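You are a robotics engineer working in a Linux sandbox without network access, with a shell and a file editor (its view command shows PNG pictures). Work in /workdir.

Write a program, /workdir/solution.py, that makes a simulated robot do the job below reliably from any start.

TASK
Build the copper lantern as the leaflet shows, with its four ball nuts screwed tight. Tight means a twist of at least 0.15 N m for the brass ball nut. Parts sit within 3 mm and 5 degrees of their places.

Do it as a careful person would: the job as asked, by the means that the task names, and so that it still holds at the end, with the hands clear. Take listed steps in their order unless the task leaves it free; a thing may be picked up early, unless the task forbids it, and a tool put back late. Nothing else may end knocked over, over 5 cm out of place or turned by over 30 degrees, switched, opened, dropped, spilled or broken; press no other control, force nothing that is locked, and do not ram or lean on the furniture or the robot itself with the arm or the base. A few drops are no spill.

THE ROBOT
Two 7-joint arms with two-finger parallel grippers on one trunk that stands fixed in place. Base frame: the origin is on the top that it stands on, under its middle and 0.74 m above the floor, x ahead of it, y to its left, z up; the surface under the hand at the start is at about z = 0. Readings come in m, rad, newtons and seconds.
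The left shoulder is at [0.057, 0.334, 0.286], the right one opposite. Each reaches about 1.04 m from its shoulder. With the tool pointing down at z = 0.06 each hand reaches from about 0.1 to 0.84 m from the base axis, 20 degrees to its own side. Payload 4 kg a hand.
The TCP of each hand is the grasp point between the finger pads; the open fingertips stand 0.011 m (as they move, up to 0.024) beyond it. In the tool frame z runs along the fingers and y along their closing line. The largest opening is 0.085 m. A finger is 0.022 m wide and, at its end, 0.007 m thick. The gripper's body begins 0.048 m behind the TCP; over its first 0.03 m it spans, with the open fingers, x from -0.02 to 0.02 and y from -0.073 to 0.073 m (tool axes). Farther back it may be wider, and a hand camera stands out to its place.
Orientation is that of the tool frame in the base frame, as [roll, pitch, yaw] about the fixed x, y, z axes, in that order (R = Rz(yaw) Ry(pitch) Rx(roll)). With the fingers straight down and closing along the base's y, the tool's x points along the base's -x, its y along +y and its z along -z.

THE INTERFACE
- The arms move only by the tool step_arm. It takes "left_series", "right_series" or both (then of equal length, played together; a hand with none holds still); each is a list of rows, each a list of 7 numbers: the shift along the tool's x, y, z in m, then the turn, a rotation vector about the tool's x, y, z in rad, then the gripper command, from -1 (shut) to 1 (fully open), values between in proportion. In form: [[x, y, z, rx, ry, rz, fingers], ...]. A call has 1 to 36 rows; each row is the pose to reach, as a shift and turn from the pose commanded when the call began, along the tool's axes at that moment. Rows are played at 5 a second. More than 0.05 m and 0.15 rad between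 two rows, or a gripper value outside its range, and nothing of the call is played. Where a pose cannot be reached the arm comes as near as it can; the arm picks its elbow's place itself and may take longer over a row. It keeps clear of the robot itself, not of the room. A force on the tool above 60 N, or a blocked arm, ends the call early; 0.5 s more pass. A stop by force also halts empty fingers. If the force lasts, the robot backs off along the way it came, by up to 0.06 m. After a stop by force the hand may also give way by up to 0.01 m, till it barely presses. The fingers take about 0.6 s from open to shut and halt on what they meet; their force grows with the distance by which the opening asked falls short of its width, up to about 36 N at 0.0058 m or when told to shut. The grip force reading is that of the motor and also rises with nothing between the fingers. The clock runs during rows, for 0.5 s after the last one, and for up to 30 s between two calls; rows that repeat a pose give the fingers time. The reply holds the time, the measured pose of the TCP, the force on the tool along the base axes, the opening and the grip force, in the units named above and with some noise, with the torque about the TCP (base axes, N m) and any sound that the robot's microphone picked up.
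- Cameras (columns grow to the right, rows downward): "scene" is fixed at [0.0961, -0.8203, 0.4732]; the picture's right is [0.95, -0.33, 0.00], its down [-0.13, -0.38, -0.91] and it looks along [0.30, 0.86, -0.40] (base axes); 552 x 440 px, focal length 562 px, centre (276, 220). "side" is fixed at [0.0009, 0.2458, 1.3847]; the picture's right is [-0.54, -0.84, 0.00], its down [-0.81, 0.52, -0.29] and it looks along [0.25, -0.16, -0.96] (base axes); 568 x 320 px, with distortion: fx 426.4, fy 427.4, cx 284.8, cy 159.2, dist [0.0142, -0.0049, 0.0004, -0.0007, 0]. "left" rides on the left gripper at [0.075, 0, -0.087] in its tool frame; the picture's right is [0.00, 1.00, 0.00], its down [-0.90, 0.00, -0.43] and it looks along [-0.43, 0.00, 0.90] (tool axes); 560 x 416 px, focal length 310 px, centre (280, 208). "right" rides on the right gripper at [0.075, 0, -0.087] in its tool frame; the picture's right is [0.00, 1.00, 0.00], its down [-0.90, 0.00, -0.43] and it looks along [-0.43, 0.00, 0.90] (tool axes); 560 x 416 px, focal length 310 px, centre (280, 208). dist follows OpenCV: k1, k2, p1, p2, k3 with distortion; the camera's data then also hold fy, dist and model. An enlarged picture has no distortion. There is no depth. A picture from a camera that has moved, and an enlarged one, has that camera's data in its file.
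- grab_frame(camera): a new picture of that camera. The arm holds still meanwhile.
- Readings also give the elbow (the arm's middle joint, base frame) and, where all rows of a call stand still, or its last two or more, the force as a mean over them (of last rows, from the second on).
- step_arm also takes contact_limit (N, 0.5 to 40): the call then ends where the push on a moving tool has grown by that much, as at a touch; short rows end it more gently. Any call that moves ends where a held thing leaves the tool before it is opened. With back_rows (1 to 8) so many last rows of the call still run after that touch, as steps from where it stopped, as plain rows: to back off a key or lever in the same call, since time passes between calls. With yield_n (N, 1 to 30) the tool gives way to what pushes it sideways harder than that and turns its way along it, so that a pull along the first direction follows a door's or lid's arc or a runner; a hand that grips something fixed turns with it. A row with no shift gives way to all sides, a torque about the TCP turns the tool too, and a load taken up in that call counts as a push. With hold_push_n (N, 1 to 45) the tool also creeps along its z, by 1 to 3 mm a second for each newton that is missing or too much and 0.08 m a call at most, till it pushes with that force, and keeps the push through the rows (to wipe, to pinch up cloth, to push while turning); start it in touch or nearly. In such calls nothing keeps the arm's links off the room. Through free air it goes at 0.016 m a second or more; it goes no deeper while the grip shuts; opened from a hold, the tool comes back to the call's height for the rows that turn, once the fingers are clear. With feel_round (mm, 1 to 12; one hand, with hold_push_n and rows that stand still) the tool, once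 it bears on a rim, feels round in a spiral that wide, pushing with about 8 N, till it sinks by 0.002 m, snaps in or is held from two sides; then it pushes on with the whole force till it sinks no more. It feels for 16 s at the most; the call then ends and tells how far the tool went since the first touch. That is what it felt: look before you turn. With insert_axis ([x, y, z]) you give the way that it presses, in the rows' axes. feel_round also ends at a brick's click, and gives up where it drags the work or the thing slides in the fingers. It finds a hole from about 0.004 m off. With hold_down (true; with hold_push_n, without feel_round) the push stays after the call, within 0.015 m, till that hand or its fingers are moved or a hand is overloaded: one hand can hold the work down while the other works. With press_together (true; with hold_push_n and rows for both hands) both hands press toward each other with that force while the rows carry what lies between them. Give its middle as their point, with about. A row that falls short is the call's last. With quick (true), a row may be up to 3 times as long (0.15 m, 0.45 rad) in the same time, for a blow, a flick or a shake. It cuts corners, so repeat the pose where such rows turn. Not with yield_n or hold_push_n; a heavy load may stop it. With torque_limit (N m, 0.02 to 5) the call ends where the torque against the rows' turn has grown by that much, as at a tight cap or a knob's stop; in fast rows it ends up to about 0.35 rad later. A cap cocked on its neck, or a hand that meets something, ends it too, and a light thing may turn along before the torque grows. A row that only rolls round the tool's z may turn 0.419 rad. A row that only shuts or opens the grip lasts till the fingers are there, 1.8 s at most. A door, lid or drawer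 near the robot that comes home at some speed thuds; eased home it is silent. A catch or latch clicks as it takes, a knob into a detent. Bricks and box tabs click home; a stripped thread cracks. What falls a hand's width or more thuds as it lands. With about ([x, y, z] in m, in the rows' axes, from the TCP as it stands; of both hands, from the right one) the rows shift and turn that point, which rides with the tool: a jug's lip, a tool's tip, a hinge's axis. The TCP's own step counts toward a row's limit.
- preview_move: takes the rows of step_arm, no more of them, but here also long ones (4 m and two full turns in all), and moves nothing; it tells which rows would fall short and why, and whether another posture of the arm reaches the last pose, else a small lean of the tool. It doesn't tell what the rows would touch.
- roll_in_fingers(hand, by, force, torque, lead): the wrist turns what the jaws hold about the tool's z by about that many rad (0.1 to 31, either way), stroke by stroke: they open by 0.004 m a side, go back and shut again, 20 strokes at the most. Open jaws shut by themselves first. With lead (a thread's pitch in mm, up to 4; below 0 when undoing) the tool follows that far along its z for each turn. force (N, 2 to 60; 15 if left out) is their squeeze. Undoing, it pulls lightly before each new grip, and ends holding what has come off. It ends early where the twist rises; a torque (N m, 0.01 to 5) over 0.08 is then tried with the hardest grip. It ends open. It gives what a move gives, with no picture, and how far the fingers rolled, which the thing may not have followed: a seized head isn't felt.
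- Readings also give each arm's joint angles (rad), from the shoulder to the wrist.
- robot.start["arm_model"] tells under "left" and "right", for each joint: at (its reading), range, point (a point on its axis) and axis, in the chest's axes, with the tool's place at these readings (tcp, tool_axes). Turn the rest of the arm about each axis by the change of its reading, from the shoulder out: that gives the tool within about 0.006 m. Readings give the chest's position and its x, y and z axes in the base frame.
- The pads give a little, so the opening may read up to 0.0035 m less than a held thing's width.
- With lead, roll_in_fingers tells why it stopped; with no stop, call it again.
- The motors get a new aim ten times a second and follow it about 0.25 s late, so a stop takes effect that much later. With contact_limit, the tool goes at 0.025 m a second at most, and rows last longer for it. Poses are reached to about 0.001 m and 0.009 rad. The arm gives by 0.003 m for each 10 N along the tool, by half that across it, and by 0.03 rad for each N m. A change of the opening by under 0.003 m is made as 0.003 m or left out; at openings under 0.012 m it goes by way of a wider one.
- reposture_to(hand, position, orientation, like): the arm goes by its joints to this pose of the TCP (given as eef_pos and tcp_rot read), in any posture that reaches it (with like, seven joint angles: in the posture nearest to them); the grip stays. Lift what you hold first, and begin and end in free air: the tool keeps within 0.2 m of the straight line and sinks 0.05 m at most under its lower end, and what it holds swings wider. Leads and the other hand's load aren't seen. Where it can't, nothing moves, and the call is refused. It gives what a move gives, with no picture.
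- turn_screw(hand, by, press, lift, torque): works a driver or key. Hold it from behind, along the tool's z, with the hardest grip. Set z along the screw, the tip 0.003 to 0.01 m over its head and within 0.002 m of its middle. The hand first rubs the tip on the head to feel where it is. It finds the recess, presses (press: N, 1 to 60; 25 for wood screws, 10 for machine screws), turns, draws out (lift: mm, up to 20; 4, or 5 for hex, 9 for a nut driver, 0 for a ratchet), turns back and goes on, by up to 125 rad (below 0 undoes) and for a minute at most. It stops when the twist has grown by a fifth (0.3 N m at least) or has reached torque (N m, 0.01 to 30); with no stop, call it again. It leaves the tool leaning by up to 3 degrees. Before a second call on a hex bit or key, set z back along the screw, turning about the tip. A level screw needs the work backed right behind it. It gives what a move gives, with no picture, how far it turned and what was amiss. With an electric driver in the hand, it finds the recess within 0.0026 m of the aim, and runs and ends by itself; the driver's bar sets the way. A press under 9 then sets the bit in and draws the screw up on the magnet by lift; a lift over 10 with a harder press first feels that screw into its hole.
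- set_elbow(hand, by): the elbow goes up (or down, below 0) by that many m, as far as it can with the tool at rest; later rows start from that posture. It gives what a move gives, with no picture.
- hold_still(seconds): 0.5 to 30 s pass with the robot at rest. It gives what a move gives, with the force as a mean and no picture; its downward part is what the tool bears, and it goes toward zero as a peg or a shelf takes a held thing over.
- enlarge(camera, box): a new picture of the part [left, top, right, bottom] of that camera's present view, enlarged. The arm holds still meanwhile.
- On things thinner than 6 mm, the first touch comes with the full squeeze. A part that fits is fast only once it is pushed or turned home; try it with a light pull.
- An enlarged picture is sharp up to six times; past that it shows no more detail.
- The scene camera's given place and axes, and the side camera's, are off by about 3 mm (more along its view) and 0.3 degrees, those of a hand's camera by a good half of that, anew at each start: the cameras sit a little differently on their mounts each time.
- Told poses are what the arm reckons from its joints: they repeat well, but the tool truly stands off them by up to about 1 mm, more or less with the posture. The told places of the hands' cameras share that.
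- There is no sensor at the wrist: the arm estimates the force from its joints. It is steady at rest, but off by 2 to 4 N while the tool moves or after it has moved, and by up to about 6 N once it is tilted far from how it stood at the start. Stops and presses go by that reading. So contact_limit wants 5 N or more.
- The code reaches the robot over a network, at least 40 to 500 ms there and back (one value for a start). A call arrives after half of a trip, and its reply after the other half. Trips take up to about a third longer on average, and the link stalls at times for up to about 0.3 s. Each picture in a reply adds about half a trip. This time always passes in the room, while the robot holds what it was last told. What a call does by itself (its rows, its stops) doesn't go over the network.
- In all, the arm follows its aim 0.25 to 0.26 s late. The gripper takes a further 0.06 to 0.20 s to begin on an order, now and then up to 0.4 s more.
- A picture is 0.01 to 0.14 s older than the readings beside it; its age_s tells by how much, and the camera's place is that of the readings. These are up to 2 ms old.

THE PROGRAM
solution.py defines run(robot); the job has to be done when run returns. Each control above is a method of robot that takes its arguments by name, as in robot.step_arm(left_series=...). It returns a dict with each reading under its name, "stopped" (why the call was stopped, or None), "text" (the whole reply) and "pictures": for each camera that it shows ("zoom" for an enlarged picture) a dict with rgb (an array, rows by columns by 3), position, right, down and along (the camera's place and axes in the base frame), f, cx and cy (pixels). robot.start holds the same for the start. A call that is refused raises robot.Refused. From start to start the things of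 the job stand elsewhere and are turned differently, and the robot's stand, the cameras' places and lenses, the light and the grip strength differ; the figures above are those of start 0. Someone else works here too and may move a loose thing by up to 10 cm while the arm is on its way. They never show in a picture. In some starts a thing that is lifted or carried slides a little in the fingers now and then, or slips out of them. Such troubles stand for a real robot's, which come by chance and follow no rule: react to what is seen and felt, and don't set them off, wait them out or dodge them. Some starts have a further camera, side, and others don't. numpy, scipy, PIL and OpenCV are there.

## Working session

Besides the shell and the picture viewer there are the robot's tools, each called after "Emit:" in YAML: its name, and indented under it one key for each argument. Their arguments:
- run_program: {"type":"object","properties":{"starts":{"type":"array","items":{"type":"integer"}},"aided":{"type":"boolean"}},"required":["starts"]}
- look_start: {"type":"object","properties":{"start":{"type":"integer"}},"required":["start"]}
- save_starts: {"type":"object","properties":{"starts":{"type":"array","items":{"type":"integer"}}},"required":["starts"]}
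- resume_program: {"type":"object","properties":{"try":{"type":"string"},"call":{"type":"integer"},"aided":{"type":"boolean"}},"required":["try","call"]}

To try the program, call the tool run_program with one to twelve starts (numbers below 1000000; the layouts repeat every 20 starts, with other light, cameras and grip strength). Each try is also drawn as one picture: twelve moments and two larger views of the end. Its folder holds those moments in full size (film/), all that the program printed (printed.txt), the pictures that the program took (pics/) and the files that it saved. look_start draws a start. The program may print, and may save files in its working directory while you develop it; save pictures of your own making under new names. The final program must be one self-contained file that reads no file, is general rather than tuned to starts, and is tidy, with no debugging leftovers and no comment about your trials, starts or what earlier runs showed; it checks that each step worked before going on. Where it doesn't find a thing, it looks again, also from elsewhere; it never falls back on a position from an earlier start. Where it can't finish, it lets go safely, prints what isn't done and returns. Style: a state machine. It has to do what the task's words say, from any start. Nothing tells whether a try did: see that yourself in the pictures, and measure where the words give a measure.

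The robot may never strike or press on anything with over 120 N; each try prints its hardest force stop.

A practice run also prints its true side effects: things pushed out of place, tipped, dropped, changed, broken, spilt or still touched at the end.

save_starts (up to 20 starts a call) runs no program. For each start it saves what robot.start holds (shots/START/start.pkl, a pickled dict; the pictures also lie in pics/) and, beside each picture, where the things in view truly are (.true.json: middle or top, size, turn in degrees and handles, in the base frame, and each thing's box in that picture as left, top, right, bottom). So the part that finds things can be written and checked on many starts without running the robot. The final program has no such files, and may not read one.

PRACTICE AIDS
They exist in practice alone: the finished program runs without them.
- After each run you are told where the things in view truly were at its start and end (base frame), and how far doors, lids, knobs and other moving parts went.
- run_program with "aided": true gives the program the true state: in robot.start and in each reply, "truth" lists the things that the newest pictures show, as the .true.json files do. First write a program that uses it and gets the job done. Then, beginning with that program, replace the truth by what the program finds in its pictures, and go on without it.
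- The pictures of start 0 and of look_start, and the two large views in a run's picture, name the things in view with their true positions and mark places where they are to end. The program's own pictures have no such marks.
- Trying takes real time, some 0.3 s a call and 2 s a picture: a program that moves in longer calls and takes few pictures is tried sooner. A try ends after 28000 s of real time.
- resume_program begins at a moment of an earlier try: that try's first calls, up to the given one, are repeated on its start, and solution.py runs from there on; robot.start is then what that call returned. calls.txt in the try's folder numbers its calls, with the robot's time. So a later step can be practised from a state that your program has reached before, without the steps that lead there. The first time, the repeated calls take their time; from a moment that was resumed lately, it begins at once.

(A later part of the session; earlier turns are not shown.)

```bash
cd /workdir; cat src/c_vision.py src/d_arm.py
```

```text
# ---------------------------------------------------------------- vision

def camera_pose(picture):
    axes = np.column_stack([picture[k] for k in ("right", "down", "along")])
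    return pose(picture["position"], Rotation.from_matrix(axes).as_rotvec())


class Lens:
    """One hand camera: its told mount, and the mounting error and colour cast found for it."""

    def __init__(self, picture, tool):
        self.mount = inv(tool) @ camera_pose(picture)
        self.f, self.size = picture["f"], np.array(picture["rgb"].shape[1::-1])
        self.error = np.eye(4)
        self.table_colours = []


class View:
    """One picture of a hand camera, with the hand's pose at that moment."""

    def __init__(self, picture, lens, tool, opening):
        self.lens, self.rgb, self.tool = lens, picture["rgb"], tool
        self.f, self.centre = picture["f"], np.array([picture["cx"], picture["cy"]]) - 0.5
        self.size = np.array(self.rgb.shape[1::-1])
        self.smooth = cv2.GaussianBlur(self.rgb.astype(np.float32), (0, 0), 0.8)
        self.fields = {}
        self.clear = np.zeros(self.rgb.shape[:2], np.uint8)
        self.clear[3:-3, 3:-3] = 1
        for solid in finger_solids(opening):
            corners = apply(inv(lens.mount @ lens.error), solid.corners)
            corners = corners[:, None] + np.array([(1, 1, 0), (1, -1, 0), (-1, 1, 0), (-1, -1, 0)]) * 2 * MM
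            outline = cv2.convexHull(self.pixels(corners).reshape(-1, 2).astype(np.int32))
            cv2.fillConvexPoly(self.clear, outline, 0)

    @property
    def camera(self):
        return self.tool @ self.lens.mount @ self.lens.error

    def pixels(self, seen):
        """Pixels of points that are given in the camera's frame."""
        return seen[..., :2] / np.maximum(seen[..., 2:], 0.01) * self.f + self.centre

    def project(self, points):
        return self.pixels(apply(inv(self.camera), points))

    def scale(self, point):
        """Pixels per metre at a point."""
        return self.f / max(apply(inv(self.camera), point)[2], 0.03)

    def sample(self, layer, pixels):
        index = np.clip((pixels + 0.5).astype(np.int32), 0, self.size - 1)
        return layer[index[..., 1], index[..., 0]]

    def shows(self, pixels):
        return self.sample(self.clear, pixels) > 0

    def tints(self):
        """Red, blue and lightness of each pixel, against the table's own."""
        red, green, blue = np.log(self.smooth + 4).transpose(2, 0, 1)
        tints = np.dstack([red - green, blue - green, green])
        greenish = (tints[..., 0] < 0.03) & (tints[..., 1] < 0) & (green > 4) & (self.clear > 0)
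        if greenish.mean() > 0.2:
            self.lens.table_colours.append(np.median(tints[greenish], axis=0))
        if not self.lens.table_colours:
            return tints - np.median(tints[self.clear > 0], axis=0)
        return tints - np.median(self.lens.table_colours, axis=0)

    def colour(self, name):
        if name not in self.fields:
            red, blue, light = self.tints.transpose(2, 0, 1)
            glint = (light > 0.4) & (red > 0.05) | (self.smooth[..., :2].min(axis=2) > 240)
            table = (np.abs(red) < 0.08) & (np.abs(blue) < 0.09) & (light > -1.2) & (light < 0.45)
            self.fields[name] = {
                "table": table,
                "any": ~table,
                "white": (light > 0.3) & (red < 0.2) & (blue > -0.07),
                "walnut": (red > 0.2) & (blue > -0.3) & (light < 0.4),
                "copper": (red > 0.3) | glint,
                "brass": (blue < -0.25) & (red < 0.5) | glint,
                "metal": (red > 0.3) | (blue < -0.3) | glint}[name]
        return self.fields[name]

    def edge_field(self, blur):
        """Edge direction as a complex number of twice its angle, spread over `blur` pixels."""
        blur = round(max(blur, 0.7) * 2) / 2
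        if blur not in self.fields:
            dx, dy = (cv2.Sobel(self.smooth, cv2.CV_32F, *d, scale=1 / 8) for d in ((1, 0), (0, 1)))
            power = (dx * dx + dy * dy).sum(axis=2)
            field = np.dstack([(dx * dx - dy * dy).sum(axis=2), 2 * (dx * dy).sum(axis=2)]) / (power + 30)[..., None]
            field = cv2.GaussianBlur(field, (0, 0), blur) * self.clear[..., None] * np.hypot(1, blur / 1.5)
            self.fields[blur] = field[..., 0] + 1j * field[..., 1]
        return self.fields[blur]

    def trace(self, edges, poses):
        """Pixels, unit normals and camera-frame points of model edges, for a stack of poses."""
        seen = inv(self.camera) @ poses
        points = edges[:, :3] @ seen[:, :3, :3].transpose(0, 2, 1) + seen[:, None, :3, 3]
        tangents = edges[:, 3:6] @ seen[:, :3, :3].transpose(0, 2, 1)
        rounded = edges[:, 6] != 0
        if rounded.any():
            centre, axis, radius = points[:, rounded], tangents[:, rounded], edges[rounded, 6:]
            across = centre - axis * (centre * axis).sum(axis=-1, keepdims=True)
            sine = np.minimum(np.abs(radius) / np.maximum(norm(across), 1e-6)[..., None], 1)
            points[:, rounded] += (radius * np.sqrt(1 - sine ** 2) * unit(np.cross(axis, centre))
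                                   - np.abs(radius) * sine * unit(across))
        along = unit(tangents[..., :2] * points[..., 2:] - points[..., :2] * tangents[..., 2:])
        return self.pixels(points), along[..., ::-1] * (1, -1), points

    def unhidden(self, points, bodies):
        """Which camera-frame points show; bodies are (solids, pose, margin)."""
        shown = self.shows(self.pixels(points))
        for solids, T, margin in bodies:
            to_body = inv(T) @ self.camera
            for solid in solids:
                shown[shown] = ~solid.hides(to_body[:3, 3], apply(to_body, points[shown]), margin)
        return shown

    def faint(self):
        """The change per pixel below which an edge is lost in the picture's grain."""
        return 1.0 + 2.5 * np.percentile(norm(np.diff(self.smooth[::4], axis=1)), 35)

    def nearest_edges(self, pixels, normals, reach):
        """Distance in pixels along each normal to the likeliest edge, and how clear that is (0 to 1)."""
        steps = np.arange(-np.ceil(reach) - 1.5, np.ceil(reach) + 1.6, 0.5)
        profiles = []
        for aside in (-1.5, 0, 1.5):
            at = (pixels + normals[:, ::-1] * (aside, -aside))[:, None] + normals[:, None] * steps[:, None]
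            profiles.append(cv2.remap(self.smooth, at.astype(np.float32), None, cv2.INTER_CUBIC,
                                      borderMode=cv2.BORDER_REPLICATE))
        profile, askew = sum(profiles) / 3, norm(profiles[2] - profiles[0])[:, 2:-2] / 3
        slope = norm(profile[:, 2:] - profile[:, :-2])
        before, here, after, steps = slope[:, :-2], slope[:, 1:-1], slope[:, 2:], steps[2:-2]
        power = ((here > before) & (here >= after)) * np.maximum(here ** 2 - 2 * askew ** 2, 0)
        clarity = power ** 2 / (power ** 2 + self.faint ** 4)
        best = np.arange(len(pixels)), (clarity * power ** 0.25 * np.exp(-(steps / reach) ** 2 * 1.5)).argmax(axis=1)
        bend = np.minimum(before[best] - 2 * here[best] + after[best], -1e-6)
        return steps[best[1]] + np.clip(0.25 * (before[best] - after[best]) / bend, -0.5, 0.5), clarity[best]


class Match:
    """A fitted pose, the share of its visible edges that the pictures confirm, and their number."""

    def __init__(self, T, share, count):
        self.T, self.share, self.count = pose(T[:3, 3], turn_of(T)), share, count


def own_body(shape, T):
    return shape.solids, T, -0.4 * MM


def visible_edges(view, shape, edges, T, others):
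    return edges[view.unhidden(view.trace(edges, T[None])[2][0], [own_body(shape, T)] + others)]


def edge_scores(view, edges, poses, blur):
    """How well a picture's edges bear out each pose."""
    field = view.edge_field(blur * view.scale(poses[len(poses) // 2, :3, 3]))
    scores = []
    for part in np.array_split(poses, len(poses) * len(edges) // 200000 + 1):
        pixels, normals, _ = view.trace(edges, part)
        shown = view.shows(pixels).mean(axis=1)
        agree = (view.sample(field, pixels) * (normals[..., 0] - 1j * normals[..., 1]) ** 2).real
        scores.append(agree.mean(axis=1) / np.maximum(shown, 0.6))
    return np.concatenate(scores)


def moved_about(pivot, moves, T):
    """T after each move (shift and turn, in the axes of the pivot)."""
    steps = np.tile(np.eye(4), (len(moves), 1, 1))
    steps[:, :3, :3] = Rotation.from_rotvec(moves[:, 3:]).as_matrix()
    steps[:, :3, 3] = moves[:, :3]
    return pivot @ steps @ (inv(pivot) @ T)


def fit(shape, start, views, doubt, others=(), pivot=None, first=None, reach=2 * MM, edges=None):
    """Pulls the model's edges onto the pictures' edges.

    `start` is the expected pose and `doubt` its uncertainty (three shifts, three turns) about
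    `pivot`. The search begins at the move `first` from there and looks `reach` far.
    """
    pivot = start if pivot is None else pivot
    edges = shape.edges if edges is None else edges
    move = np.zeros(6) if first is None else np.array(first, float)
    probes, doubt = np.vstack([np.zeros(6), np.eye(6) * 1e-5]), np.array(doubt, float)
    for turn, width in enumerate((reach, reach * 0.7, reach * 0.4, 0.6 * MM, 0.5 * MM, 0.5 * MM)):
        T = moved_about(pivot, move[None], start)[0]
        if turn in (0, 3):
            shown = [(view, visible_edges(view, shape, edges, T, list(others))) for view in views]
            shown = [(view, rows) for view, rows in shown if len(rows) > 5]
            if not shown:
                return Match(T, 0.0, 0)
        slopes, misses, noise, spread, found = [], [], [], [], []
        for view, rows in shown:
            pixels, normals, points = view.trace(rows, moved_about(pivot, move + probes, start))
            scale = view.f / np.maximum(points[0, :, 2], 0.03)
            miss, hit = view.nearest_edges(pixels[0], normals[0], max(width * np.median(scale), 2.0))
            slopes.append(((pixels[1:] - pixels[0]) * normals[0]).sum(axis=2).T / 1e-5)
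            misses.append(miss)
            found.append(hit)
            noise.append(0.3 + 0.1 * MM * scale)
            spread.append(np.maximum(0.4 * width * scale, noise[-1]))
        slopes, misses, noise, spread, found = map(np.concatenate, (slopes, misses, noise, spread, found))
        step = np.zeros(6)
        for _ in range(4):
            weights = found / (1 + ((misses - slopes @ step) / spread) ** 2) / noise ** 2 * min(1, 40 / len(misses))
            step = np.linalg.solve((slopes.T * weights) @ slopes + np.diag(doubt ** -2.0),
                                   (slopes.T * weights) @ misses - move / doubt ** 2)
        move += step
    confirmed = found * (np.abs(misses - slopes @ step) < 2.2 * noise)
    return Match(moved_about(pivot, move[None], start)[0], confirmed.mean(), len(confirmed))


def peaks(points, scores, spacing, count):
    """Indices of the best scores whose points lie at least `spacing` apart."""
    scores, chosen = scores.copy(), []
    while len(chosen) < count and len(scores) and scores.max() > -np.inf:
        chosen.append(scores.argmax())
        scores[norm(points - points[chosen[-1]]) < spacing] = -np.inf
    return chosen


def locate(shape, start, views, spans, doubt, others=(), pivot=None, step=1.0 * MM, edges=None):
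    """Searches a grid of moves within `spans` of a pose, and fits the most promising ones."""
    pivot = start if pivot is None else pivot
    edges = shape.edges if edges is None else edges
    lever = norm(apply(start, edges[:, :3]) - pivot[:3, 3]).max()
    steps = np.array([step] * 3 + [1.5 * step / lever] * 3)
    counts = np.round(np.array(spans) / steps).astype(int)
    grid = np.stack(np.meshgrid(*(np.arange(-n, n + 1) for n in counts)), axis=-1).reshape(-1, 6)
    poses, scores = moved_about(pivot, grid * steps, start), np.zeros(len(grid))
    for view in views:
        rows = visible_edges(view, shape, edges, start, list(others))
        if len(rows) > 5:
            scores += edge_scores(view, rows[::len(rows) // 120 + 1], poses, 0.6 * step) * len(rows)
    matches = [fit(shape, start, views, doubt, others, pivot, grid[k] * steps, 1.3 * step, edges)
               for k in peaks(grid, scores, 1.9, 4)]
    return max(matches, key=lambda m: m.share * np.sqrt(m.count))


def resting_doubt(shape):
    """Uncertainty of a thing that stands on something level."""
    return [0.02, 0.02, 0.5 * MM, 0.02 if shape is PANE else 0.002, 0.002, 0.3 if shape.period else 1e-6]


def best_two(values):
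    """Mean of the two best values over the views (rows)."""
    return np.sort(values, axis=0)[-2:].mean(axis=0)


def colour_share(view, shape, T, others=()):
    """Share of the shape's spots that have its colour; 0 where they don't show."""
    spots = apply(inv(view.camera) @ T, shape.spots)
    shown = view.unhidden(spots, list(others))
    if shown.mean() < 0.5:
        return 0.0
    return view.sample(view.colour(shape.colour), view.pixels(spots[shown])).mean()


def confirm(shape, poses, views, others=()):
    """Fits the shape at those poses where two views show its colour."""
    matches = []
    for T in poses:
        good = sorted((v for v in views if colour_share(v, shape, T, others) > 0.5), key=lambda v: apart(v.camera, T))
        if len(good) >= 2:
            matches.append(fit(shape, T, good[:3], resting_doubt(shape), others, reach=3 * MM))
    return matches


def distinct(matches, count):
    """The best matches that lie apart from each other, best first."""
    places = np.array([m.T[:3, 3] for m in matches])
    return [matches[k] for k in peaks(places, np.array([m.share for m in matches]), 0.02, count)]


def detect(shape, views, places, others=(), count=1):
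    """Looks for upright things of a shape with their feet at the given places; the best come first."""
    votes = []
    for view in views:
        pixels = view.project(places[:, None] + shape.spots)
        votes.append((view.sample(view.colour(shape.colour), pixels) & view.shows(pixels)).mean(axis=1))
    places = places[best_two(votes) > 0.7]
    yaws = np.arange(0, shape.period, 4.5 * MM / shape.radius) if shape.period else [0]
    poses = np.tile([upright(yaw=a) for a in yaws], (len(places), 1, 1, 1))
    poses[..., :3, 3] = places[:, None]
    scores = np.zeros((len(views), *poses.shape[:2]))
    for k, view in enumerate(views):
        near = view.shows(view.project(places + UP * shape.bold[0, 2]))
        if near.any():
            scores[k, near] = edge_scores(view, shape.bold, poses[near].reshape(-1, 4, 4), 1.5 * MM).reshape(
                -1, len(yaws))
    scores = best_two(scores)
    proposals = [poses[k, scores[k].argmax()] for k in peaks(places, scores.max(axis=1), 0.012, 3 * count + 5)]
    return distinct(confirm(shape, proposals, views, others), count + 3)


def calibrate(lens, views, T):
    """Finds a camera's mounting error from views of the base under several headings."""
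    marks = np.array([(x, y, z) for x, y in RODS for z in (25, 145)]) * MM
    for spans, doubt in (((6 * MM, 6 * MM, 0, 0, 0, 0.04), 0.02), ((0,) * 6, 0.01)):
        matches = [locate(BASE, T, [view], spans, [0.01, 0.01, 0.004, doubt, doubt, 0.1], step=1.5 * MM)
                   for view in views]
        seen = [(view, view.project(apply(m.T, marks))) for view, m in zip(views, matches) if m.share > 0.5]
        if len(seen) < 3:
            raise Trouble("the base did not show well enough to check the camera")

        def misses(x):
            lens.error = pose(x[:3], x[3:6])
            points = apply(T @ pose(x[6:9], x[9:]), marks)
            sizes = [(view.project(points) - pixels).ravel() / view.scale(T[:3, 3]) for view, pixels in seen]
            return np.r_[np.concatenate(sizes) / (0.4 * MM), x[:3] / (2 * MM), x[3:6] / 0.004,
                         (x[8] + T[2, 3]) / (0.2 * MM), x[9:11] / 0.002]

        x = least_squares(misses, np.zeros(12), x_scale=1e-3, loss="soft_l1").x
        if np.median(np.abs(misses(x))) > 1.5:
            lens.error = np.eye(4)
            raise Trouble("the views of the base disagree")
        T = upright(*apply(T, x[6:9])[:2], 0, yaw_of(T) + x[11])
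    return T


# ---------------------------------------------------------------- arms

UPPER_ARM, FOREARM, HAND_LENGTH = 0.4208, 0.3143, 0.31
WIDEST = 0.085
LONGEST_CALL = 36
SETTLING_ROWS = 4
PITCH = 1 * MM


def tool_pose(position, heading, lean=0.0):
    """Fingers down, the camera standing out toward `heading`, the fingers leaning that way too."""
    return upright(*position, heading) @ pose(turn=(np.pi, 0, 0)) @ pose(turn=(0, lean, 0))


def heading_of(tool):
    return np.arctan2(tool[0, 1], -tool[1, 1])


def lean_of(tool):
    return np.arctan2(tool[2, 0], -tool[2, 2])


def blend(start, end, share):
    return shifted(start @ pose(turn=share * turn_of(inv(start) @ end)), share * (end - start)[:3, 3])


def straight(start, end, stride=0.04):
    """Poses along the straight way from one pose to another."""
    count = int(max(norm((end - start)[:3, 3]) / stride, norm(turn_of(inv(start) @ end)) / 0.12)) + 1
    return [blend(start, end, k / count) for k in range(1, count + 1)]


def nearest_on(path, T):
    """The pose on a path that lies nearest to T."""
    options = []
    for a, b in zip(path, path[1:]):
        way = b[:3, 3] - a[:3, 3]
        options.append(blend(a, b, np.clip((T - a)[:3, 3] @ way / max(way @ way, 1e-12), 0, 1)))
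    return min(options, key=lambda option: mismatch(option, T))


def mismatch(A, B):
    """One length for how far two poses differ in place and turn."""
    return norm(A[:3, 3] - B[:3, 3]) + 0.1 * norm(turn_of(inv(A) @ B))


class Arm:
    """One arm with its gripper and camera. `at` is the measured pose and `aim` the commanded one."""

    def __init__(self, robot, side):
        self.robot, self.side = robot, side
        self.sign = 1 if side == "left" else -1
        self.shoulder = np.array([0.057, 0.334 * self.sign, 0.286])
        self.read(robot.start)
        self.aim, self.asked = self.at, WIDEST
        self.lens = Lens(robot.start["pictures"][side], self.at)
        self.parking = tool_pose((0.33, 0.55 * self.sign, 0.38), -self.sign * (np.pi / 2 - 0.2))

    def read(self, reply):
        turn = Rotation.from_euler("xyz", reply[self.side + "_tcp_rot"]).as_rotvec()
        self.at = pose(reply[self.side + "_eef_pos"], turn)
        self.opening = reply[self.side + "_grip_width"]
        self.joints = np.array(reply[self.side + "_joint angles"])
        return reply

    # ------------------------------------------------------------ reach

    def posture(self, tool):
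        """Joint angles for a pose with the elbow on top, and the span from shoulder to wrist."""
        wrist = tool[:3, 3] - HAND_LENGTH * tool[:3, 2] - self.shoulder
        azimuth, span = np.arctan2(wrist[1], wrist[0]), norm(wrist)
        elbow = np.arccos(np.clip((span ** 2 - UPPER_ARM ** 2 - FOREARM ** 2) / (2 * UPPER_ARM * FOREARM), -1, 1))
        lift = np.arccos(wrist[2] / span) - np.arctan2(FOREARM * np.sin(elbow), UPPER_ARM + FOREARM * np.cos(elbow))
        hand = inv(upright(yaw=azimuth) @ pose(turn=(0, lift + elbow, 0))) @ tool
        swivel = wrap(np.arctan2(hand[1, 2], hand[0, 2]), np.pi)
        hand = upright(yaw=-swivel) @ hand
        bend, roll = np.arctan2(hand[0, 2], hand[2, 2]), np.arctan2(-hand[1, 0], -hand[1, 1])
        return np.array([-azimuth, lift, 0, elbow, swivel, bend, roll]) * ([self.sign, 1] * 4)[:7], span

    def strain(self, tool):
        """How near a pose comes to the arm's limits: 0 at ease, infinite out of reach."""
        joints, span = self.posture(tool)
        spare = np.array([(span - 0.252) / 0.03, (0.722 - span) / 0.04, (1.95 - abs(joints[5])) / 0.3,
                          (2.85 - abs(joints[6])) / 0.4, (1.3 - abs(joints[4])) / 0.8, (2.1 - abs(joints[0])) / 0.3])
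        return np.inf if spare.min() < 0 else (np.maximum(1 - spare, 0) ** 2).sum()

    def way(self, start, end):
        """A path through free air that keeps off the shoulder and never winds the wrist past its stop."""
        ends = []
        for tool in (start, end):
            x, y, _ = tool[:3, 3] - HAND_LENGTH * tool[:3, 2] - self.shoulder
            azimuth = np.arctan2(y, x)
            ends.append((np.hypot(x, y), azimuth, tool[2, 3], wrap(heading_of(tool) - azimuth), lean_of(tool)))
        first, last = np.array(ends)
        if start is self.aim:
            first[3] = wrap(first[3] + self.sign * self.joints[6]) - self.sign * self.joints[6]
        sweep, nearest = last[1] - first[1], min(first[0], last[0], 0.32)

        def between(share):
            radius, azimuth, z, twist, lean = first + (last - first) * share
            radius = max(radius * np.cos(sweep / 2) / max(np.cos((share - 0.5) * sweep), 1e-3), nearest)
            tool = tool_pose((0, 0, z), azimuth + twist, lean)
            tool[:2, 3] = self.shoulder[:2] + radius * np.array([np.cos(azimuth), np.sin(azimuth)])
            return shifted(tool, HAND_LENGTH * tool[:3, 2] * (1, 1, 0))

        for count in itertools.count(2, 2):
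            shares = np.linspace(0, 1, count + 1)[1:-1]
            path = [between(s - np.sin(2 * np.pi * s) / (4 * np.pi)) for s in shares] + [end]
            steps = [inv(a) @ b for a, b in zip([start] + path, path)]
            if all(norm(D[:3, 3]) < 0.047 and norm(turn_of(D)) < 0.145 for D in steps) or count > 200:
                return path

    def can_follow(self, stations):
        """Asks the robot whether the arm gets through these poses, one after the other."""
        ways = [self.way(a, b) for a, b in zip([self.aim] + stations, stations)]
        path = [T for way in ways for T in way[::-(len(way) // (LONGEST_CALL // len(ways)) + 1)][::-1]]
        try:
            reply = self.robot.preview_move(**{self.side + "_series": self.rows(path)})
        except self.robot.Refused:
            return True
        return "every row is in reach" in reply["text"]

    # ------------------------------------------------------------ moves

    def rows(self, path):
        steps = [inv(self.aim) @ T for T in path]
        return [[*D[:3, 3].tolist(), *turn_of(D).tolist(), 2 * self.asked / WIDEST - 1] for D in steps]

    def play(self, path, **options):
        """Follows a list of poses; returns why the arm stopped early, or None."""
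        while path:
            rows = list(itertools.takewhile(lambda row: norm(row[3:6]) < 3, self.rows(path[:LONGEST_CALL])))
            played, path = [self.aim] + path[:len(rows)], path[len(rows):]
            reply = self.read(self.robot.step_arm(**{self.side + "_series": rows}, **options))
            self.aim = nearest_on(played, self.at) if reply["stopped"] else played[-1]
            if mismatch(self.aim, self.at) > 0.012:
                self.aim = self.at
                return reply["stopped"] or "the arm fell short"
            if reply["stopped"]:
                return reply["stopped"]
        return None

    def follow(self, path, **options):
        stop = self.play(path, **options)
        if stop:
            raise Trouble(f"{self.side} arm: {stop}")

    def settle_at(self, tool):
        """At rest in free air the tool follows its aim closely, so what remains is a slip in `aim`."""
        slip = mismatch(self.aim, self.at)
        self.aim = blend(self.aim, self.at, 1 if slip > 2 * MM else 0.3)
        if slip > 2 * MM:
            self.follow(straight(self.aim, tool) + [tool] * SETTLING_ROWS)

    def swing(self, tool):
        """Goes through free air and comes to rest."""
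        self.follow(self.way(self.aim, tool) + [tool] * SETTLING_ROWS)
        self.settle_at(tool)

    def slide(self, tool, stride=0.03):
        """Goes straight and comes to rest."""
        self.follow(straight(self.aim, tool, stride) + [tool] * SETTLING_ROWS)
        self.settle_at(tool)

    def nudge(self, by):
        self.follow([shifted(self.aim, by)] * SETTLING_ROWS)

    def feel(self, path, force):
        """Follows a path until the hand meets this force; returns whether it did."""
        stop = self.play(path + path[-1:] * SETTLING_ROWS, contact_limit=force)
        if stop and "as much as was asked" not in stop:
            raise Trouble(f"{self.side} arm: {stop}")
        return bool(stop)

    def rise_to(self, z):
        """Goes straight up, gently at first, and comes to rest."""
        rise = z - self.aim[2, 3]
        if rise > 2 * MM:
            eased, top = raised(self.aim, min(rise, 0.016)), raised(self.aim, rise)
            self.follow(straight(self.aim, eased, 0.0045) + straight(eased, top, 0.025) + [top] * SETTLING_ROWS)
            self.settle_at(top)

    def grip(self, opening):
        self.asked = opening
        self.follow([self.aim] * 4)

    def roll(self, by, torque):
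        """Turns a nut on; returns how far the fingers rolled and whether they met the torque."""
        reply = self.read(self.robot.roll_in_fingers(hand=self.side, by=by, force=20, torque=torque, lead=PITCH / MM))
        self.aim, self.asked = self.at, self.opening
        return reply["fingers rolled"], "the torque asked" in (reply["stopped"] or "")

    def park(self):
        """Goes out of the other arm's way, and puts the elbow back on top."""
        if mismatch(self.aim, self.parking) < 0.01:
            return
        self.swing(self.parking)
        if np.abs(self.joints - self.posture(self.parking)[0]).max() > 0.6:
            self.unwind()

    def unwind(self):
        self.read(self.robot.reposture_to(
            hand=self.side, position=self.parking[:3, 3].tolist(), like=self.posture(self.parking)[0].tolist(),
            orientation=Rotation.from_matrix(self.parking[:3, :3]).as_euler("xyz").tolist()))
        self.read(self.robot.hold_still(seconds=1))
        self.aim = self.at

    def look(self, points=None, margin=0.01):
        """A picture of the hand camera, enlarged round some points if they are given."""
        whole = self.lens.size
        corner, size = np.zeros(2), whole
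        if points is not None:
            seen = apply(inv(self.at @ self.lens.mount @ self.lens.error), points)
            depths = np.maximum(seen[:, 2:], 0.03)
            low = np.clip(((seen[:, :2] - margin) / depths).min(axis=0) * self.lens.f + whole / 2, 0, whole)
            high = np.clip(((seen[:, :2] + margin) / depths).max(axis=0) * self.lens.f + whole / 2, 0, whole)
            size = whole * np.clip(((high - low) / whole).max(), 1 / 5, 1)
            corner = np.clip((low + high - size) / 2, 0, whole - size)
        reply = self.robot.enlarge(camera=self.side, box=[round(v) for v in (*corner, *(corner + size))])
        return View(reply["pictures"]["zoom"], self.lens, self.at, max(self.opening, 7 * MM))
```

```bash
cd /workdir; cat src/e_world.py
```

```text
# ---------------------------------------------------------------- the leaflet

ALL_ROUND = np.arange(24) * np.pi / 12
LEANS = np.radians([0, 10, -10, 20, -20, 30, -30, 40, -40])
CLEAR_HEIGHT = 0.175        # whatever travels keeps above this
THREAD = 6.5 * MM           # how far a nut runs down its rod
THREAD_TURN = 2 * np.pi * THREAD / PITCH


class Job:
    """One step of the leaflet: where its parts go and how they are handled (given in mm).

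    `seats` are (x, y, z, yaw) on the base, and `entry` is how far above its seat a part can first
    touch. `grips` are (x, y, fingertip height, heading) on the part, across `width`.
    """

    def __init__(self, shape, seats, entry, width, grips, squeeze=0.0, may_lean=True):
        self.shape, self.entry, self.width, self.squeeze = shape, entry * MM, width * MM, squeeze * MM
        self.seats = [upright(x * MM, y * MM, z * MM, yaw) for x, y, z, yaw in seats]
        self.grip_places, self.leans = grips, LEANS if may_lean else LEANS[:1]
        self.straddle = self.width + 16 * MM
        self.turns = np.arange(0, 6.2, shape.period) if shape.period else ALL_ROUND

    def grips(self, lean):
        """Poses of the tool in the part's frame."""
        pad, corner = 6 * MM, 11 * MM * abs(np.sin(lean))
        back = pose((0, 0, pad - fingertip_reach(self.width)))
        return [tool_pose((x * MM, y * MM, tip * MM + pad * np.cos(lean) + corner), heading, lean) @ back
                for x, y, tip, heading in self.grip_places]


def all_round(tip):
    return [(0, 0, tip, heading) for heading in ALL_ROUND]


LEAFLET = [
    Job(HOLDER, [(0, 0, 20, 0)], 5, 47.2, all_round(13)),
    Job(TEA_LIGHT, [(0, 0, 47.5, 0)], 9, 38, all_round(10.5), squeeze=35, may_lean=False),
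    Job(POST, [(x, y, 26, 0) for x, y in RODS], 119, 15, all_round(67)),
    Job(PANE, [(52 * np.sin(a), -52 * np.cos(a), 14, a) for a in QUARTERS], 11, 4.6,
        [(0, 0, 78, heading) for heading in (0, np.pi)]),
    Job(FRAME, [(0, 0, 126, 0)], 19, 29,
        [(51 * np.sin(a), -51 * np.cos(a), -6, a + flip) for a in QUARTERS for flip in (0, np.pi)]),
    Job(NUT, [(*RODS[k], 136, 0) for k in (0, 2, 1, 3)], 9, 25.4, all_round(2.5), may_lean=False),
    Job(ROOF, [(0, 0, 129, 0)], 7, 18, all_round(50)),
]
JOBS = {job.shape: job for job in LEAFLET}


# ---------------------------------------------------------------- what is on the table

TABLE_CORNER = np.array([-0.08, -0.8, 0.0])
TABLE_CELLS = np.mgrid[-0.08:0.70:0.003, -0.8:0.62:0.003].reshape(2, -1).T
VOXEL, VOXEL_COUNTS = 0.008, (98, 178, 38)
FOUND = 0.45                # least share of a thing's edges that pictures from afar have to bear out
CONFIRMED = 0.55            # the same for a single, close picture
RACKS = {POST: POST_RACK, PANE: PANE_RACK, FRAME: FRAME_REST}
SLOTS = {POST: [upright(-32 * MM, y * MM, POST.stored_at) for y in (-78, -26, 26, 78)],
         PANE: [upright(0, y * MM, PANE.stored_at) for y in (-71.7, -23.9, 23.9, 71.7)]}


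class Thing:
    """A part or a rack. A fitted part has a `seat` on the base and the `plan` that brought it there."""

    def __init__(self, shape, T):
        self.shape, self.T = shape, T
        self.seat = self.plan = None
        self.checked = self.tight = self.astray = False
        self.stagings = self.revisits = self.turned = self.stops = 0

    @property
    def corners(self):
        return apply(self.T, self.shape.corners)

    def gap(self, points):
        local = apply(inv(self.T), points)
        return np.min([solid.gap(local) for solid in self.shape.solids], axis=0)

    def covers(self, cells, margin):
        """Which cells of the table lie within a margin of its outline, seen from above."""
        outline = ConvexHull(self.corners[:, :2]).equations
        return (cells @ outline[:, :2].T + outline[:, 2]).max(axis=1) < margin


def crowding(gap):
    return (max(0.016 - gap, 0) / 0.01) ** 2


class World:
    """The things found so far, and the room that unknown things may take up."""

    def __init__(self):
        self.base, self.things, self.mistaken = None, [], []
        self.room = None

    def all_of(self, shape):
        return [thing for thing in self.things if thing.shape is shape]

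    def loose(self, shape):
        """The parts that may be taken next; one that lies askew on the lantern comes before all others."""
        things = [thing for thing in self.all_of(shape) if thing.seat is None]
        return [thing for thing in things if thing.astray] or things

    def fitted(self, shape=None):
        return [thing for thing in self.things if thing.seat is not None and shape in (None, thing.shape)]

    def free_seats(self, job):
        return [seat for seat in job.seats if all(apart(seat, thing.seat) > 0.01 for thing in self.fitted(job.shape))]

    def bodies(self, but=()):
        return [(thing.shape.solids, thing.T, 0.7 * MM) for thing in self.things if thing not in but]

    def move_base(self, T):
        self.base.T = T
        for thing in self.fitted():
            thing.T = T @ thing.seat

    def lantern(self):
        """The base with all that is fitted, as one shape. Panes have play, so they only hide."""
        edges, solids = [BASE.edges], list(BASE.solids)
        for thing in self.fitted():
            rows = thing.shape.edges if thing.shape is FRAME else thing.shape.edges[::2]
            solids += [Solid(apply(thing.seat, solid.corners) / MM) for solid in thing.shape.solids]
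            if thing.checked and thing.shape is not PANE:
                edges.append(placed(rows, thing.seat))
        edges = np.vstack(edges)
        bold = np.arange(len(edges)) % (len(edges) // 150) == 0
        return Shape("lantern", [edges[bold]], [edges[~bold]], solids, BASE.period, "any", round_spots(62, 25, 8))

    def match_seated(self, thing, view):
        """Looks for a fitted part at its seat, where a pane may lean in its groove."""
        spans = (2 * MM, 2 * MM, 0, 0, 0, 0)
        doubt = [2 * MM, 2 * MM, 0.7 * MM, 0.01, 0.01, 0.05 if thing.shape.period else 1e-6]
        if thing.shape is PANE:
            spans, doubt = (1 * MM, 0, 0, 0.06, 0, 0), [1 * MM, 0.7 * MM, 0.5 * MM, 0.05, 0.005, 0.01]
        return locate(thing.shape, level(self.base.T) @ thing.seat, [view], spans, doubt, self.bodies(but=[thing]))

    # ------------------------------------------------------------ taking stock

    def places(self, shape):
        """Where a part of this shape could stand: on the free table, or on its own rack."""
        cells, heights = TABLE_CELLS, np.zeros(len(TABLE_CELLS))
        for thing in self.things:
            if thing.shape is POST_RACK and shape in (NUT, POST) or thing.shape is PANE_RACK and shape is PANE:
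                heights[thing.covers(cells, 0)] = shape.stored_at
            elif thing.shape is FRAME_REST and shape is FRAME:
                heights[thing.covers(cells, 0.02)] = shape.stored_at
            else:
                heights[thing.covers(cells, 0.005)] = np.nan
        if shape in RACKS and not self.all_of(RACKS[shape]):
            heights += shape.stored_at
        return np.c_[cells, heights][~np.isnan(heights)]

    def find_base(self, views):
        """The cameras are not calibrated yet and may disagree, so one view that bears the base out will do."""
        for match in detect(BASE, views, np.c_[TABLE_CELLS, np.zeros(len(TABLE_CELLS))]):
            singles = (fit(BASE, match.T, [view], resting_doubt(BASE), reach=3 * MM) for view in views)
            if any(single.share > CONFIRMED and single.count > 200 for single in singles):
                self.base = Thing(BASE, match.T)
                self.things = [self.base]
                return
        raise Trouble("the lantern base was not found")

    def find_lantern(self, views):
        """Finds the base again, with whatever it carries by now."""
        lantern, before = self.lantern(), grounded(self.base.T)
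        cells = TABLE_CELLS[norm(TABLE_CELLS - before[:2, 3]) < 0.15]
        found = detect(lantern, views, np.c_[cells, np.zeros(len(cells))])[:1]
        starts = [before] + [m.T @ upright(yaw=a) for m in found for a in QUARTERS]
        nearest = sorted(views, key=lambda view: apart(view.camera, starts[-1]))[:4]
        best = max((fit(lantern, T, nearest, resting_doubt(BASE)) for T in starts),
                   key=lambda m: m.share - 0.02 * abs(wrap(yaw_of(m.T) - yaw_of(before))))
        if best.share < FOUND:
            raise Trouble("the lantern was not found")
        self.move_base(best.T)

    def find_parts(self, views):
        """Forgets the loose parts and finds them anew."""
        self.things = [t for t in self.things if t.shape not in JOBS or t.seat is not None or t.astray]
        for shape in (FRAME, ROOF, PANE, POST, HOLDER, TEA_LIGHT, NUT):
            missing = len(JOBS[shape].seats) - len(self.all_of(shape))
            if missing:
                self.find(shape, views, missing)

    def find(self, shape, views, missing):
        """Adds the likeliest parts of a shape. A slot of their rack speaks for one, an earlier mistake against it."""
        others = self.bodies()
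        matches = [m for m in detect(shape, views, self.places(shape), others, missing) if m.share > FOUND]
        if shape in SLOTS:
            if not self.all_of(RACKS[shape]):
                self.find_rack(shape, matches, views)
            slots = [rack.T @ slot for rack in self.all_of(RACKS[shape]) for slot in SLOTS[shape]]
            matches += [Match(m.T, m.share + 0.2, m.count) for m in confirm(shape, slots, views, others)
                        if m.share > FOUND]
        for match in matches:
            match.share -= 0.1 * sum(t.shape is shape and apart(t.T, match.T) < 0.008 for t in self.mistaken)
        matches = [m for m in distinct(matches, missing) if m.share > FOUND + 0.08]
        self.things += [Thing(shape, m.T) for m in matches]
        if shape is FRAME and matches and not self.all_of(FRAME_REST):
            self.find_frame_rest(matches[0].T, views)

    def find_rack(self, shape, matches, views):
        """Adds the rack, which is sought under pairs of parts that stand as far apart as two of its slots."""
        rack, guesses = RACKS[shape], []
        for a, b in sorted(itertools.permutations(matches, 2), key=lambda pair: -pair[0].share - pair[1].share):
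            x, y = (b.T - a.T)[:2, 3]
            guesses += [upright(*a.T[:2, 3], shape.stored_at, np.arctan2(-x, y)) @ inv(first)
                        for first, second in itertools.combinations(SLOTS[shape], 2)
                        if abs(apart(first, second) - np.hypot(x, y)) < 5 * MM]
        found = distinct([locate(rack, T, views, (3 * MM, 3 * MM, 0, 0, 0, 0.04), resting_doubt(rack), step=1.5 * MM)
                          for T in guesses[:12]], 1)
        self.things += [Thing(rack, m.T) for m in found if m.share > FOUND]

    def find_frame_rest(self, T, views):
        """The frame lies on a bar that runs across its window one way or the other."""
        def bare(rest):
            spots = apply(rest, [(0, y * MM, 12 * MM) for y in (-28, -22, 22, 28)])
            return sum(view.sample(view.colour("table"), view.project(spots)).sum()
                       for view in views if view.shows(view.project(spots)).all())

        self.things.append(Thing(FRAME_REST, min((upright(*T[:2, 3], 0, yaw_of(T) + a) for a in QUARTERS[:2]),
                                                 key=bare)))

    def map_room(self, views):
        """Whatever no camera saw through, down to the table or to a known thing, counts as taken.

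        The tall things are leaflets, whose faces slope away from the robot.
        """
        centres = TABLE_CORNER + VOXEL * (np.indices(VOXEL_COUNTS).reshape(3, -1).T + 0.5)
        known = [solid.corners for solid in STAND] + [apply(thing.T, solid.corners)
                                                      for thing in self.things for solid in thing.shape.solids]
        free = np.zeros(len(centres), bool)
        for view in views:
            explained = view.colour("table").astype(np.uint8)
            for corners in known:
                if apply(inv(view.camera), corners)[:, 2].min() > 0.03:
                    cv2.fillConvexPoly(explained, cv2.convexHull(view.project(corners).astype(np.int32)), 1)
            explained = cv2.morphologyEx(explained, cv2.MORPH_CLOSE, np.ones((7, 7), np.uint8))
            free |= view.sample(explained * view.clear, view.project(centres)) > 0
        taken = np.logical_and.accumulate(~free.reshape(VOXEL_COUNTS), axis=2)
        tall = taken[..., round(0.15 / VOXEL)]
        slopes = 3 + 2.1 * ndimage.distance_transform_edt(tall, sampling=(1, 10))
        taken[tall] &= np.arange(VOXEL_COUNTS[2]) < slopes[tall, None]
        self.room = VOXEL * (ndimage.distance_transform_edt(~taken) - ndimage.distance_transform_edt(taken) - 0.5)

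    # ------------------------------------------------------------ clearance

    def stranger_gap(self, points):
        index = ((points - TABLE_CORNER) / VOXEL).astype(int)
        index = index[((index >= 0) & (index < VOXEL_COUNTS)).all(axis=1)]
        return self.room[tuple(index.T)].min(initial=1)

    def tightness(self, tool, opening, taken):
        """How crowded the hand is at a pose: 0 with room to spare, infinite where it would touch."""
        points = apply(tool, hand_skin(round(opening / MM)))
        low = points[points[:, 2] < 0.23]
        gaps = [np.inf if points[:, 2].min() > 1.5 * MM else 0]
        gaps += [solid.gap(points[::3]).min() - 0.008 for solid in STAND if solid.gap(tool[:3, 3]) < 0.3]
        for thing in self.things:
            near = low[norm(low[:, :2] - thing.T[:2, 3]) < thing.shape.radius + 0.02]
            near = near[near[:, 2] < thing.corners[:, 2].max() + 0.02]
            gap = thing.gap(near).min(initial=1)
            gaps.append(gap + 0.012 if thing is taken and gap > 2 * MM else gap)
        if min(gaps) < 1.0 * MM:
            return np.inf
        return sum(map(crowding, gaps)) + 2 * crowding(max(self.stranger_gap(points) - 0.01, -0.04))


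# ---------------------------------------------------------------- planning

DETOUR = 5                  # the cost of setting a part down on the way


class Plan:
    """Which arm takes which part by which grip, and where it goes: a seat, or a spot on the table."""

    def __init__(self, cost, arm, thing, grip, goal, seat):
        self.cost, self.arm, self.thing, self.grip, self.goal, self.seat = cost, arm, thing, grip, goal, seat
        self.job, self.origin = JOBS[thing.shape], None


def overhead(foot, grip):
    """The tool's pose with the part straight above `foot`, at travelling height."""
    return raised(foot, CLEAR_HEIGHT - foot[2, 3] + 8 * MM * (grip[2, 3] < 0.02)) @ grip


def viewpoint(foot, grip):
    """Where the goal is looked at from; a part that is held off its middle is moved out of the view."""
    aside = (foot @ grip)[:3, 1] * inv(grip)[1, 3]
    return shifted(overhead(foot, grip), 2.6 * aside)


class Planner:
    """Weighs the ways of moving one of a job's parts."""

    def __init__(self, world, arms, job):
        self.world, self.arms, self.job, self.known = world, arms, job, {}

    def cost(self, arm, foot, grip, taken=None):
        """What speaks against this arm holding a part at `foot`."""
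        tool = foot @ grip
        key = (tool.round(4) + 0.0).tobytes()
        if (arm, key) not in self.known:
            high = [overhead(foot, grip)] + ([] if taken else [viewpoint(foot, grip)])
            self.known[arm, key] = max(arm.strain(T) for T in [tool] + high)
            if self.job.shape is NUT and not taken:
                self.known[arm, key] += abs(arm.posture(tool)[0][6])
        if self.known[arm, key] < np.inf and key not in self.known:
            self.known[key] = self.world.tightness(tool, self.job.straddle, taken)
        return self.known[arm, key] + self.known.get(key, 0)

    def plans(self, goals, lean, extra):
        """The best way to one of the goals, which are (pose, seat) pairs, for each good grip."""
        plans = []
        for arm, thing in itertools.product(self.arms, self.world.loose(self.job.shape) if goals else []):
            picks = sorted(((self.cost(arm, thing.T, grip, thing), grip) for grip in self.job.grips(lean)),
                           key=lambda pick: pick[0])
            for pick_cost, grip in picks[:8]:
                if pick_cost == np.inf:
                    break
                ways = [(self.cost(arm, T @ upright(yaw=turn), grip)
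                         + 0.05 * abs(wrap(yaw_of(T) + turn - yaw_of(thing.T))), T @ upright(yaw=turn), seat)
                        for T, seat in goals for turn in self.job.turns]
                cost, goal, seat = min(ways, key=lambda way: way[0])
                if cost < np.inf:
                    cost += pick_cost + extra + 2 * DETOUR * thing.stagings * (seat is None)
                    plans.append(Plan(cost, arm, thing, grip, goal, seat))
        return plans

    def free_spots(self, arms):
        """Roomy places on the table from which one of the arms takes a part with ease, best first."""
        cells = np.mgrid[0.12:0.56:0.02, -0.44:0.45:0.02].reshape(2, -1).T
        points = np.c_[cells, np.full(len(cells), 0.004)]
        others = [thing.gap(points) for thing in self.world.things] + [solid.gap(points) for solid in STAND]
        room = np.min(others + [[self.world.stranger_gap(point[None]) for point in points]], axis=0)
        scores = np.minimum(room - self.job.shape.radius, 0.06) - 0.05 * norm(cells - self.world.base.T[:2, 3])
        easy = np.any([np.abs(norm(cells - arm.shoulder[:2]) - 0.46) < 0.16 for arm in arms], axis=0)
        scores[~easy | (room < self.job.shape.radius + 0.015)] = -np.inf
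        return [upright(*cells[k]) for k in peaks(cells, scores, 0.05, 12)]

    def staging_goals(self):
        """Spots where a part can be set down, to be taken from there straight to its seat."""
        seats = [self.world.base.T @ seat @ upright(yaw=turn)
                 for seat in self.world.free_seats(self.job) for turn in self.job.turns]
        fitters = [arm for arm in self.arms
                   if any(self.cost(arm, T, grip) < 6 for T in seats for grip in self.job.grips(0)[:8])]
        return [(T, None) for T in self.free_spots(fitters)] if fitters else []

    def best_first(self):
        """Yields the plans by cost; leaning grips and detours are only worked out when they are needed."""
        goals = {False: [(self.world.base.T @ seat, seat) for seat in self.world.free_seats(self.job)]}
        kinds = [(4 * abs(lean), lean, False) for lean in self.job.leans]
        if self.job.shape not in (PANE, FRAME):
            kinds += [(4 * abs(lean) + DETOUR, lean, True) for lean in LEANS]
        plans = []
        for least, lean, staged in sorted(kinds):
            while plans and plans[0].cost < least + 1.5:
                yield plans.pop(0)
            if staged not in goals:
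                goals[staged] = self.staging_goals()
            plans = sorted(plans + self.plans(goals[staged], lean, least), key=lambda plan: plan.cost)
        yield from plans
```

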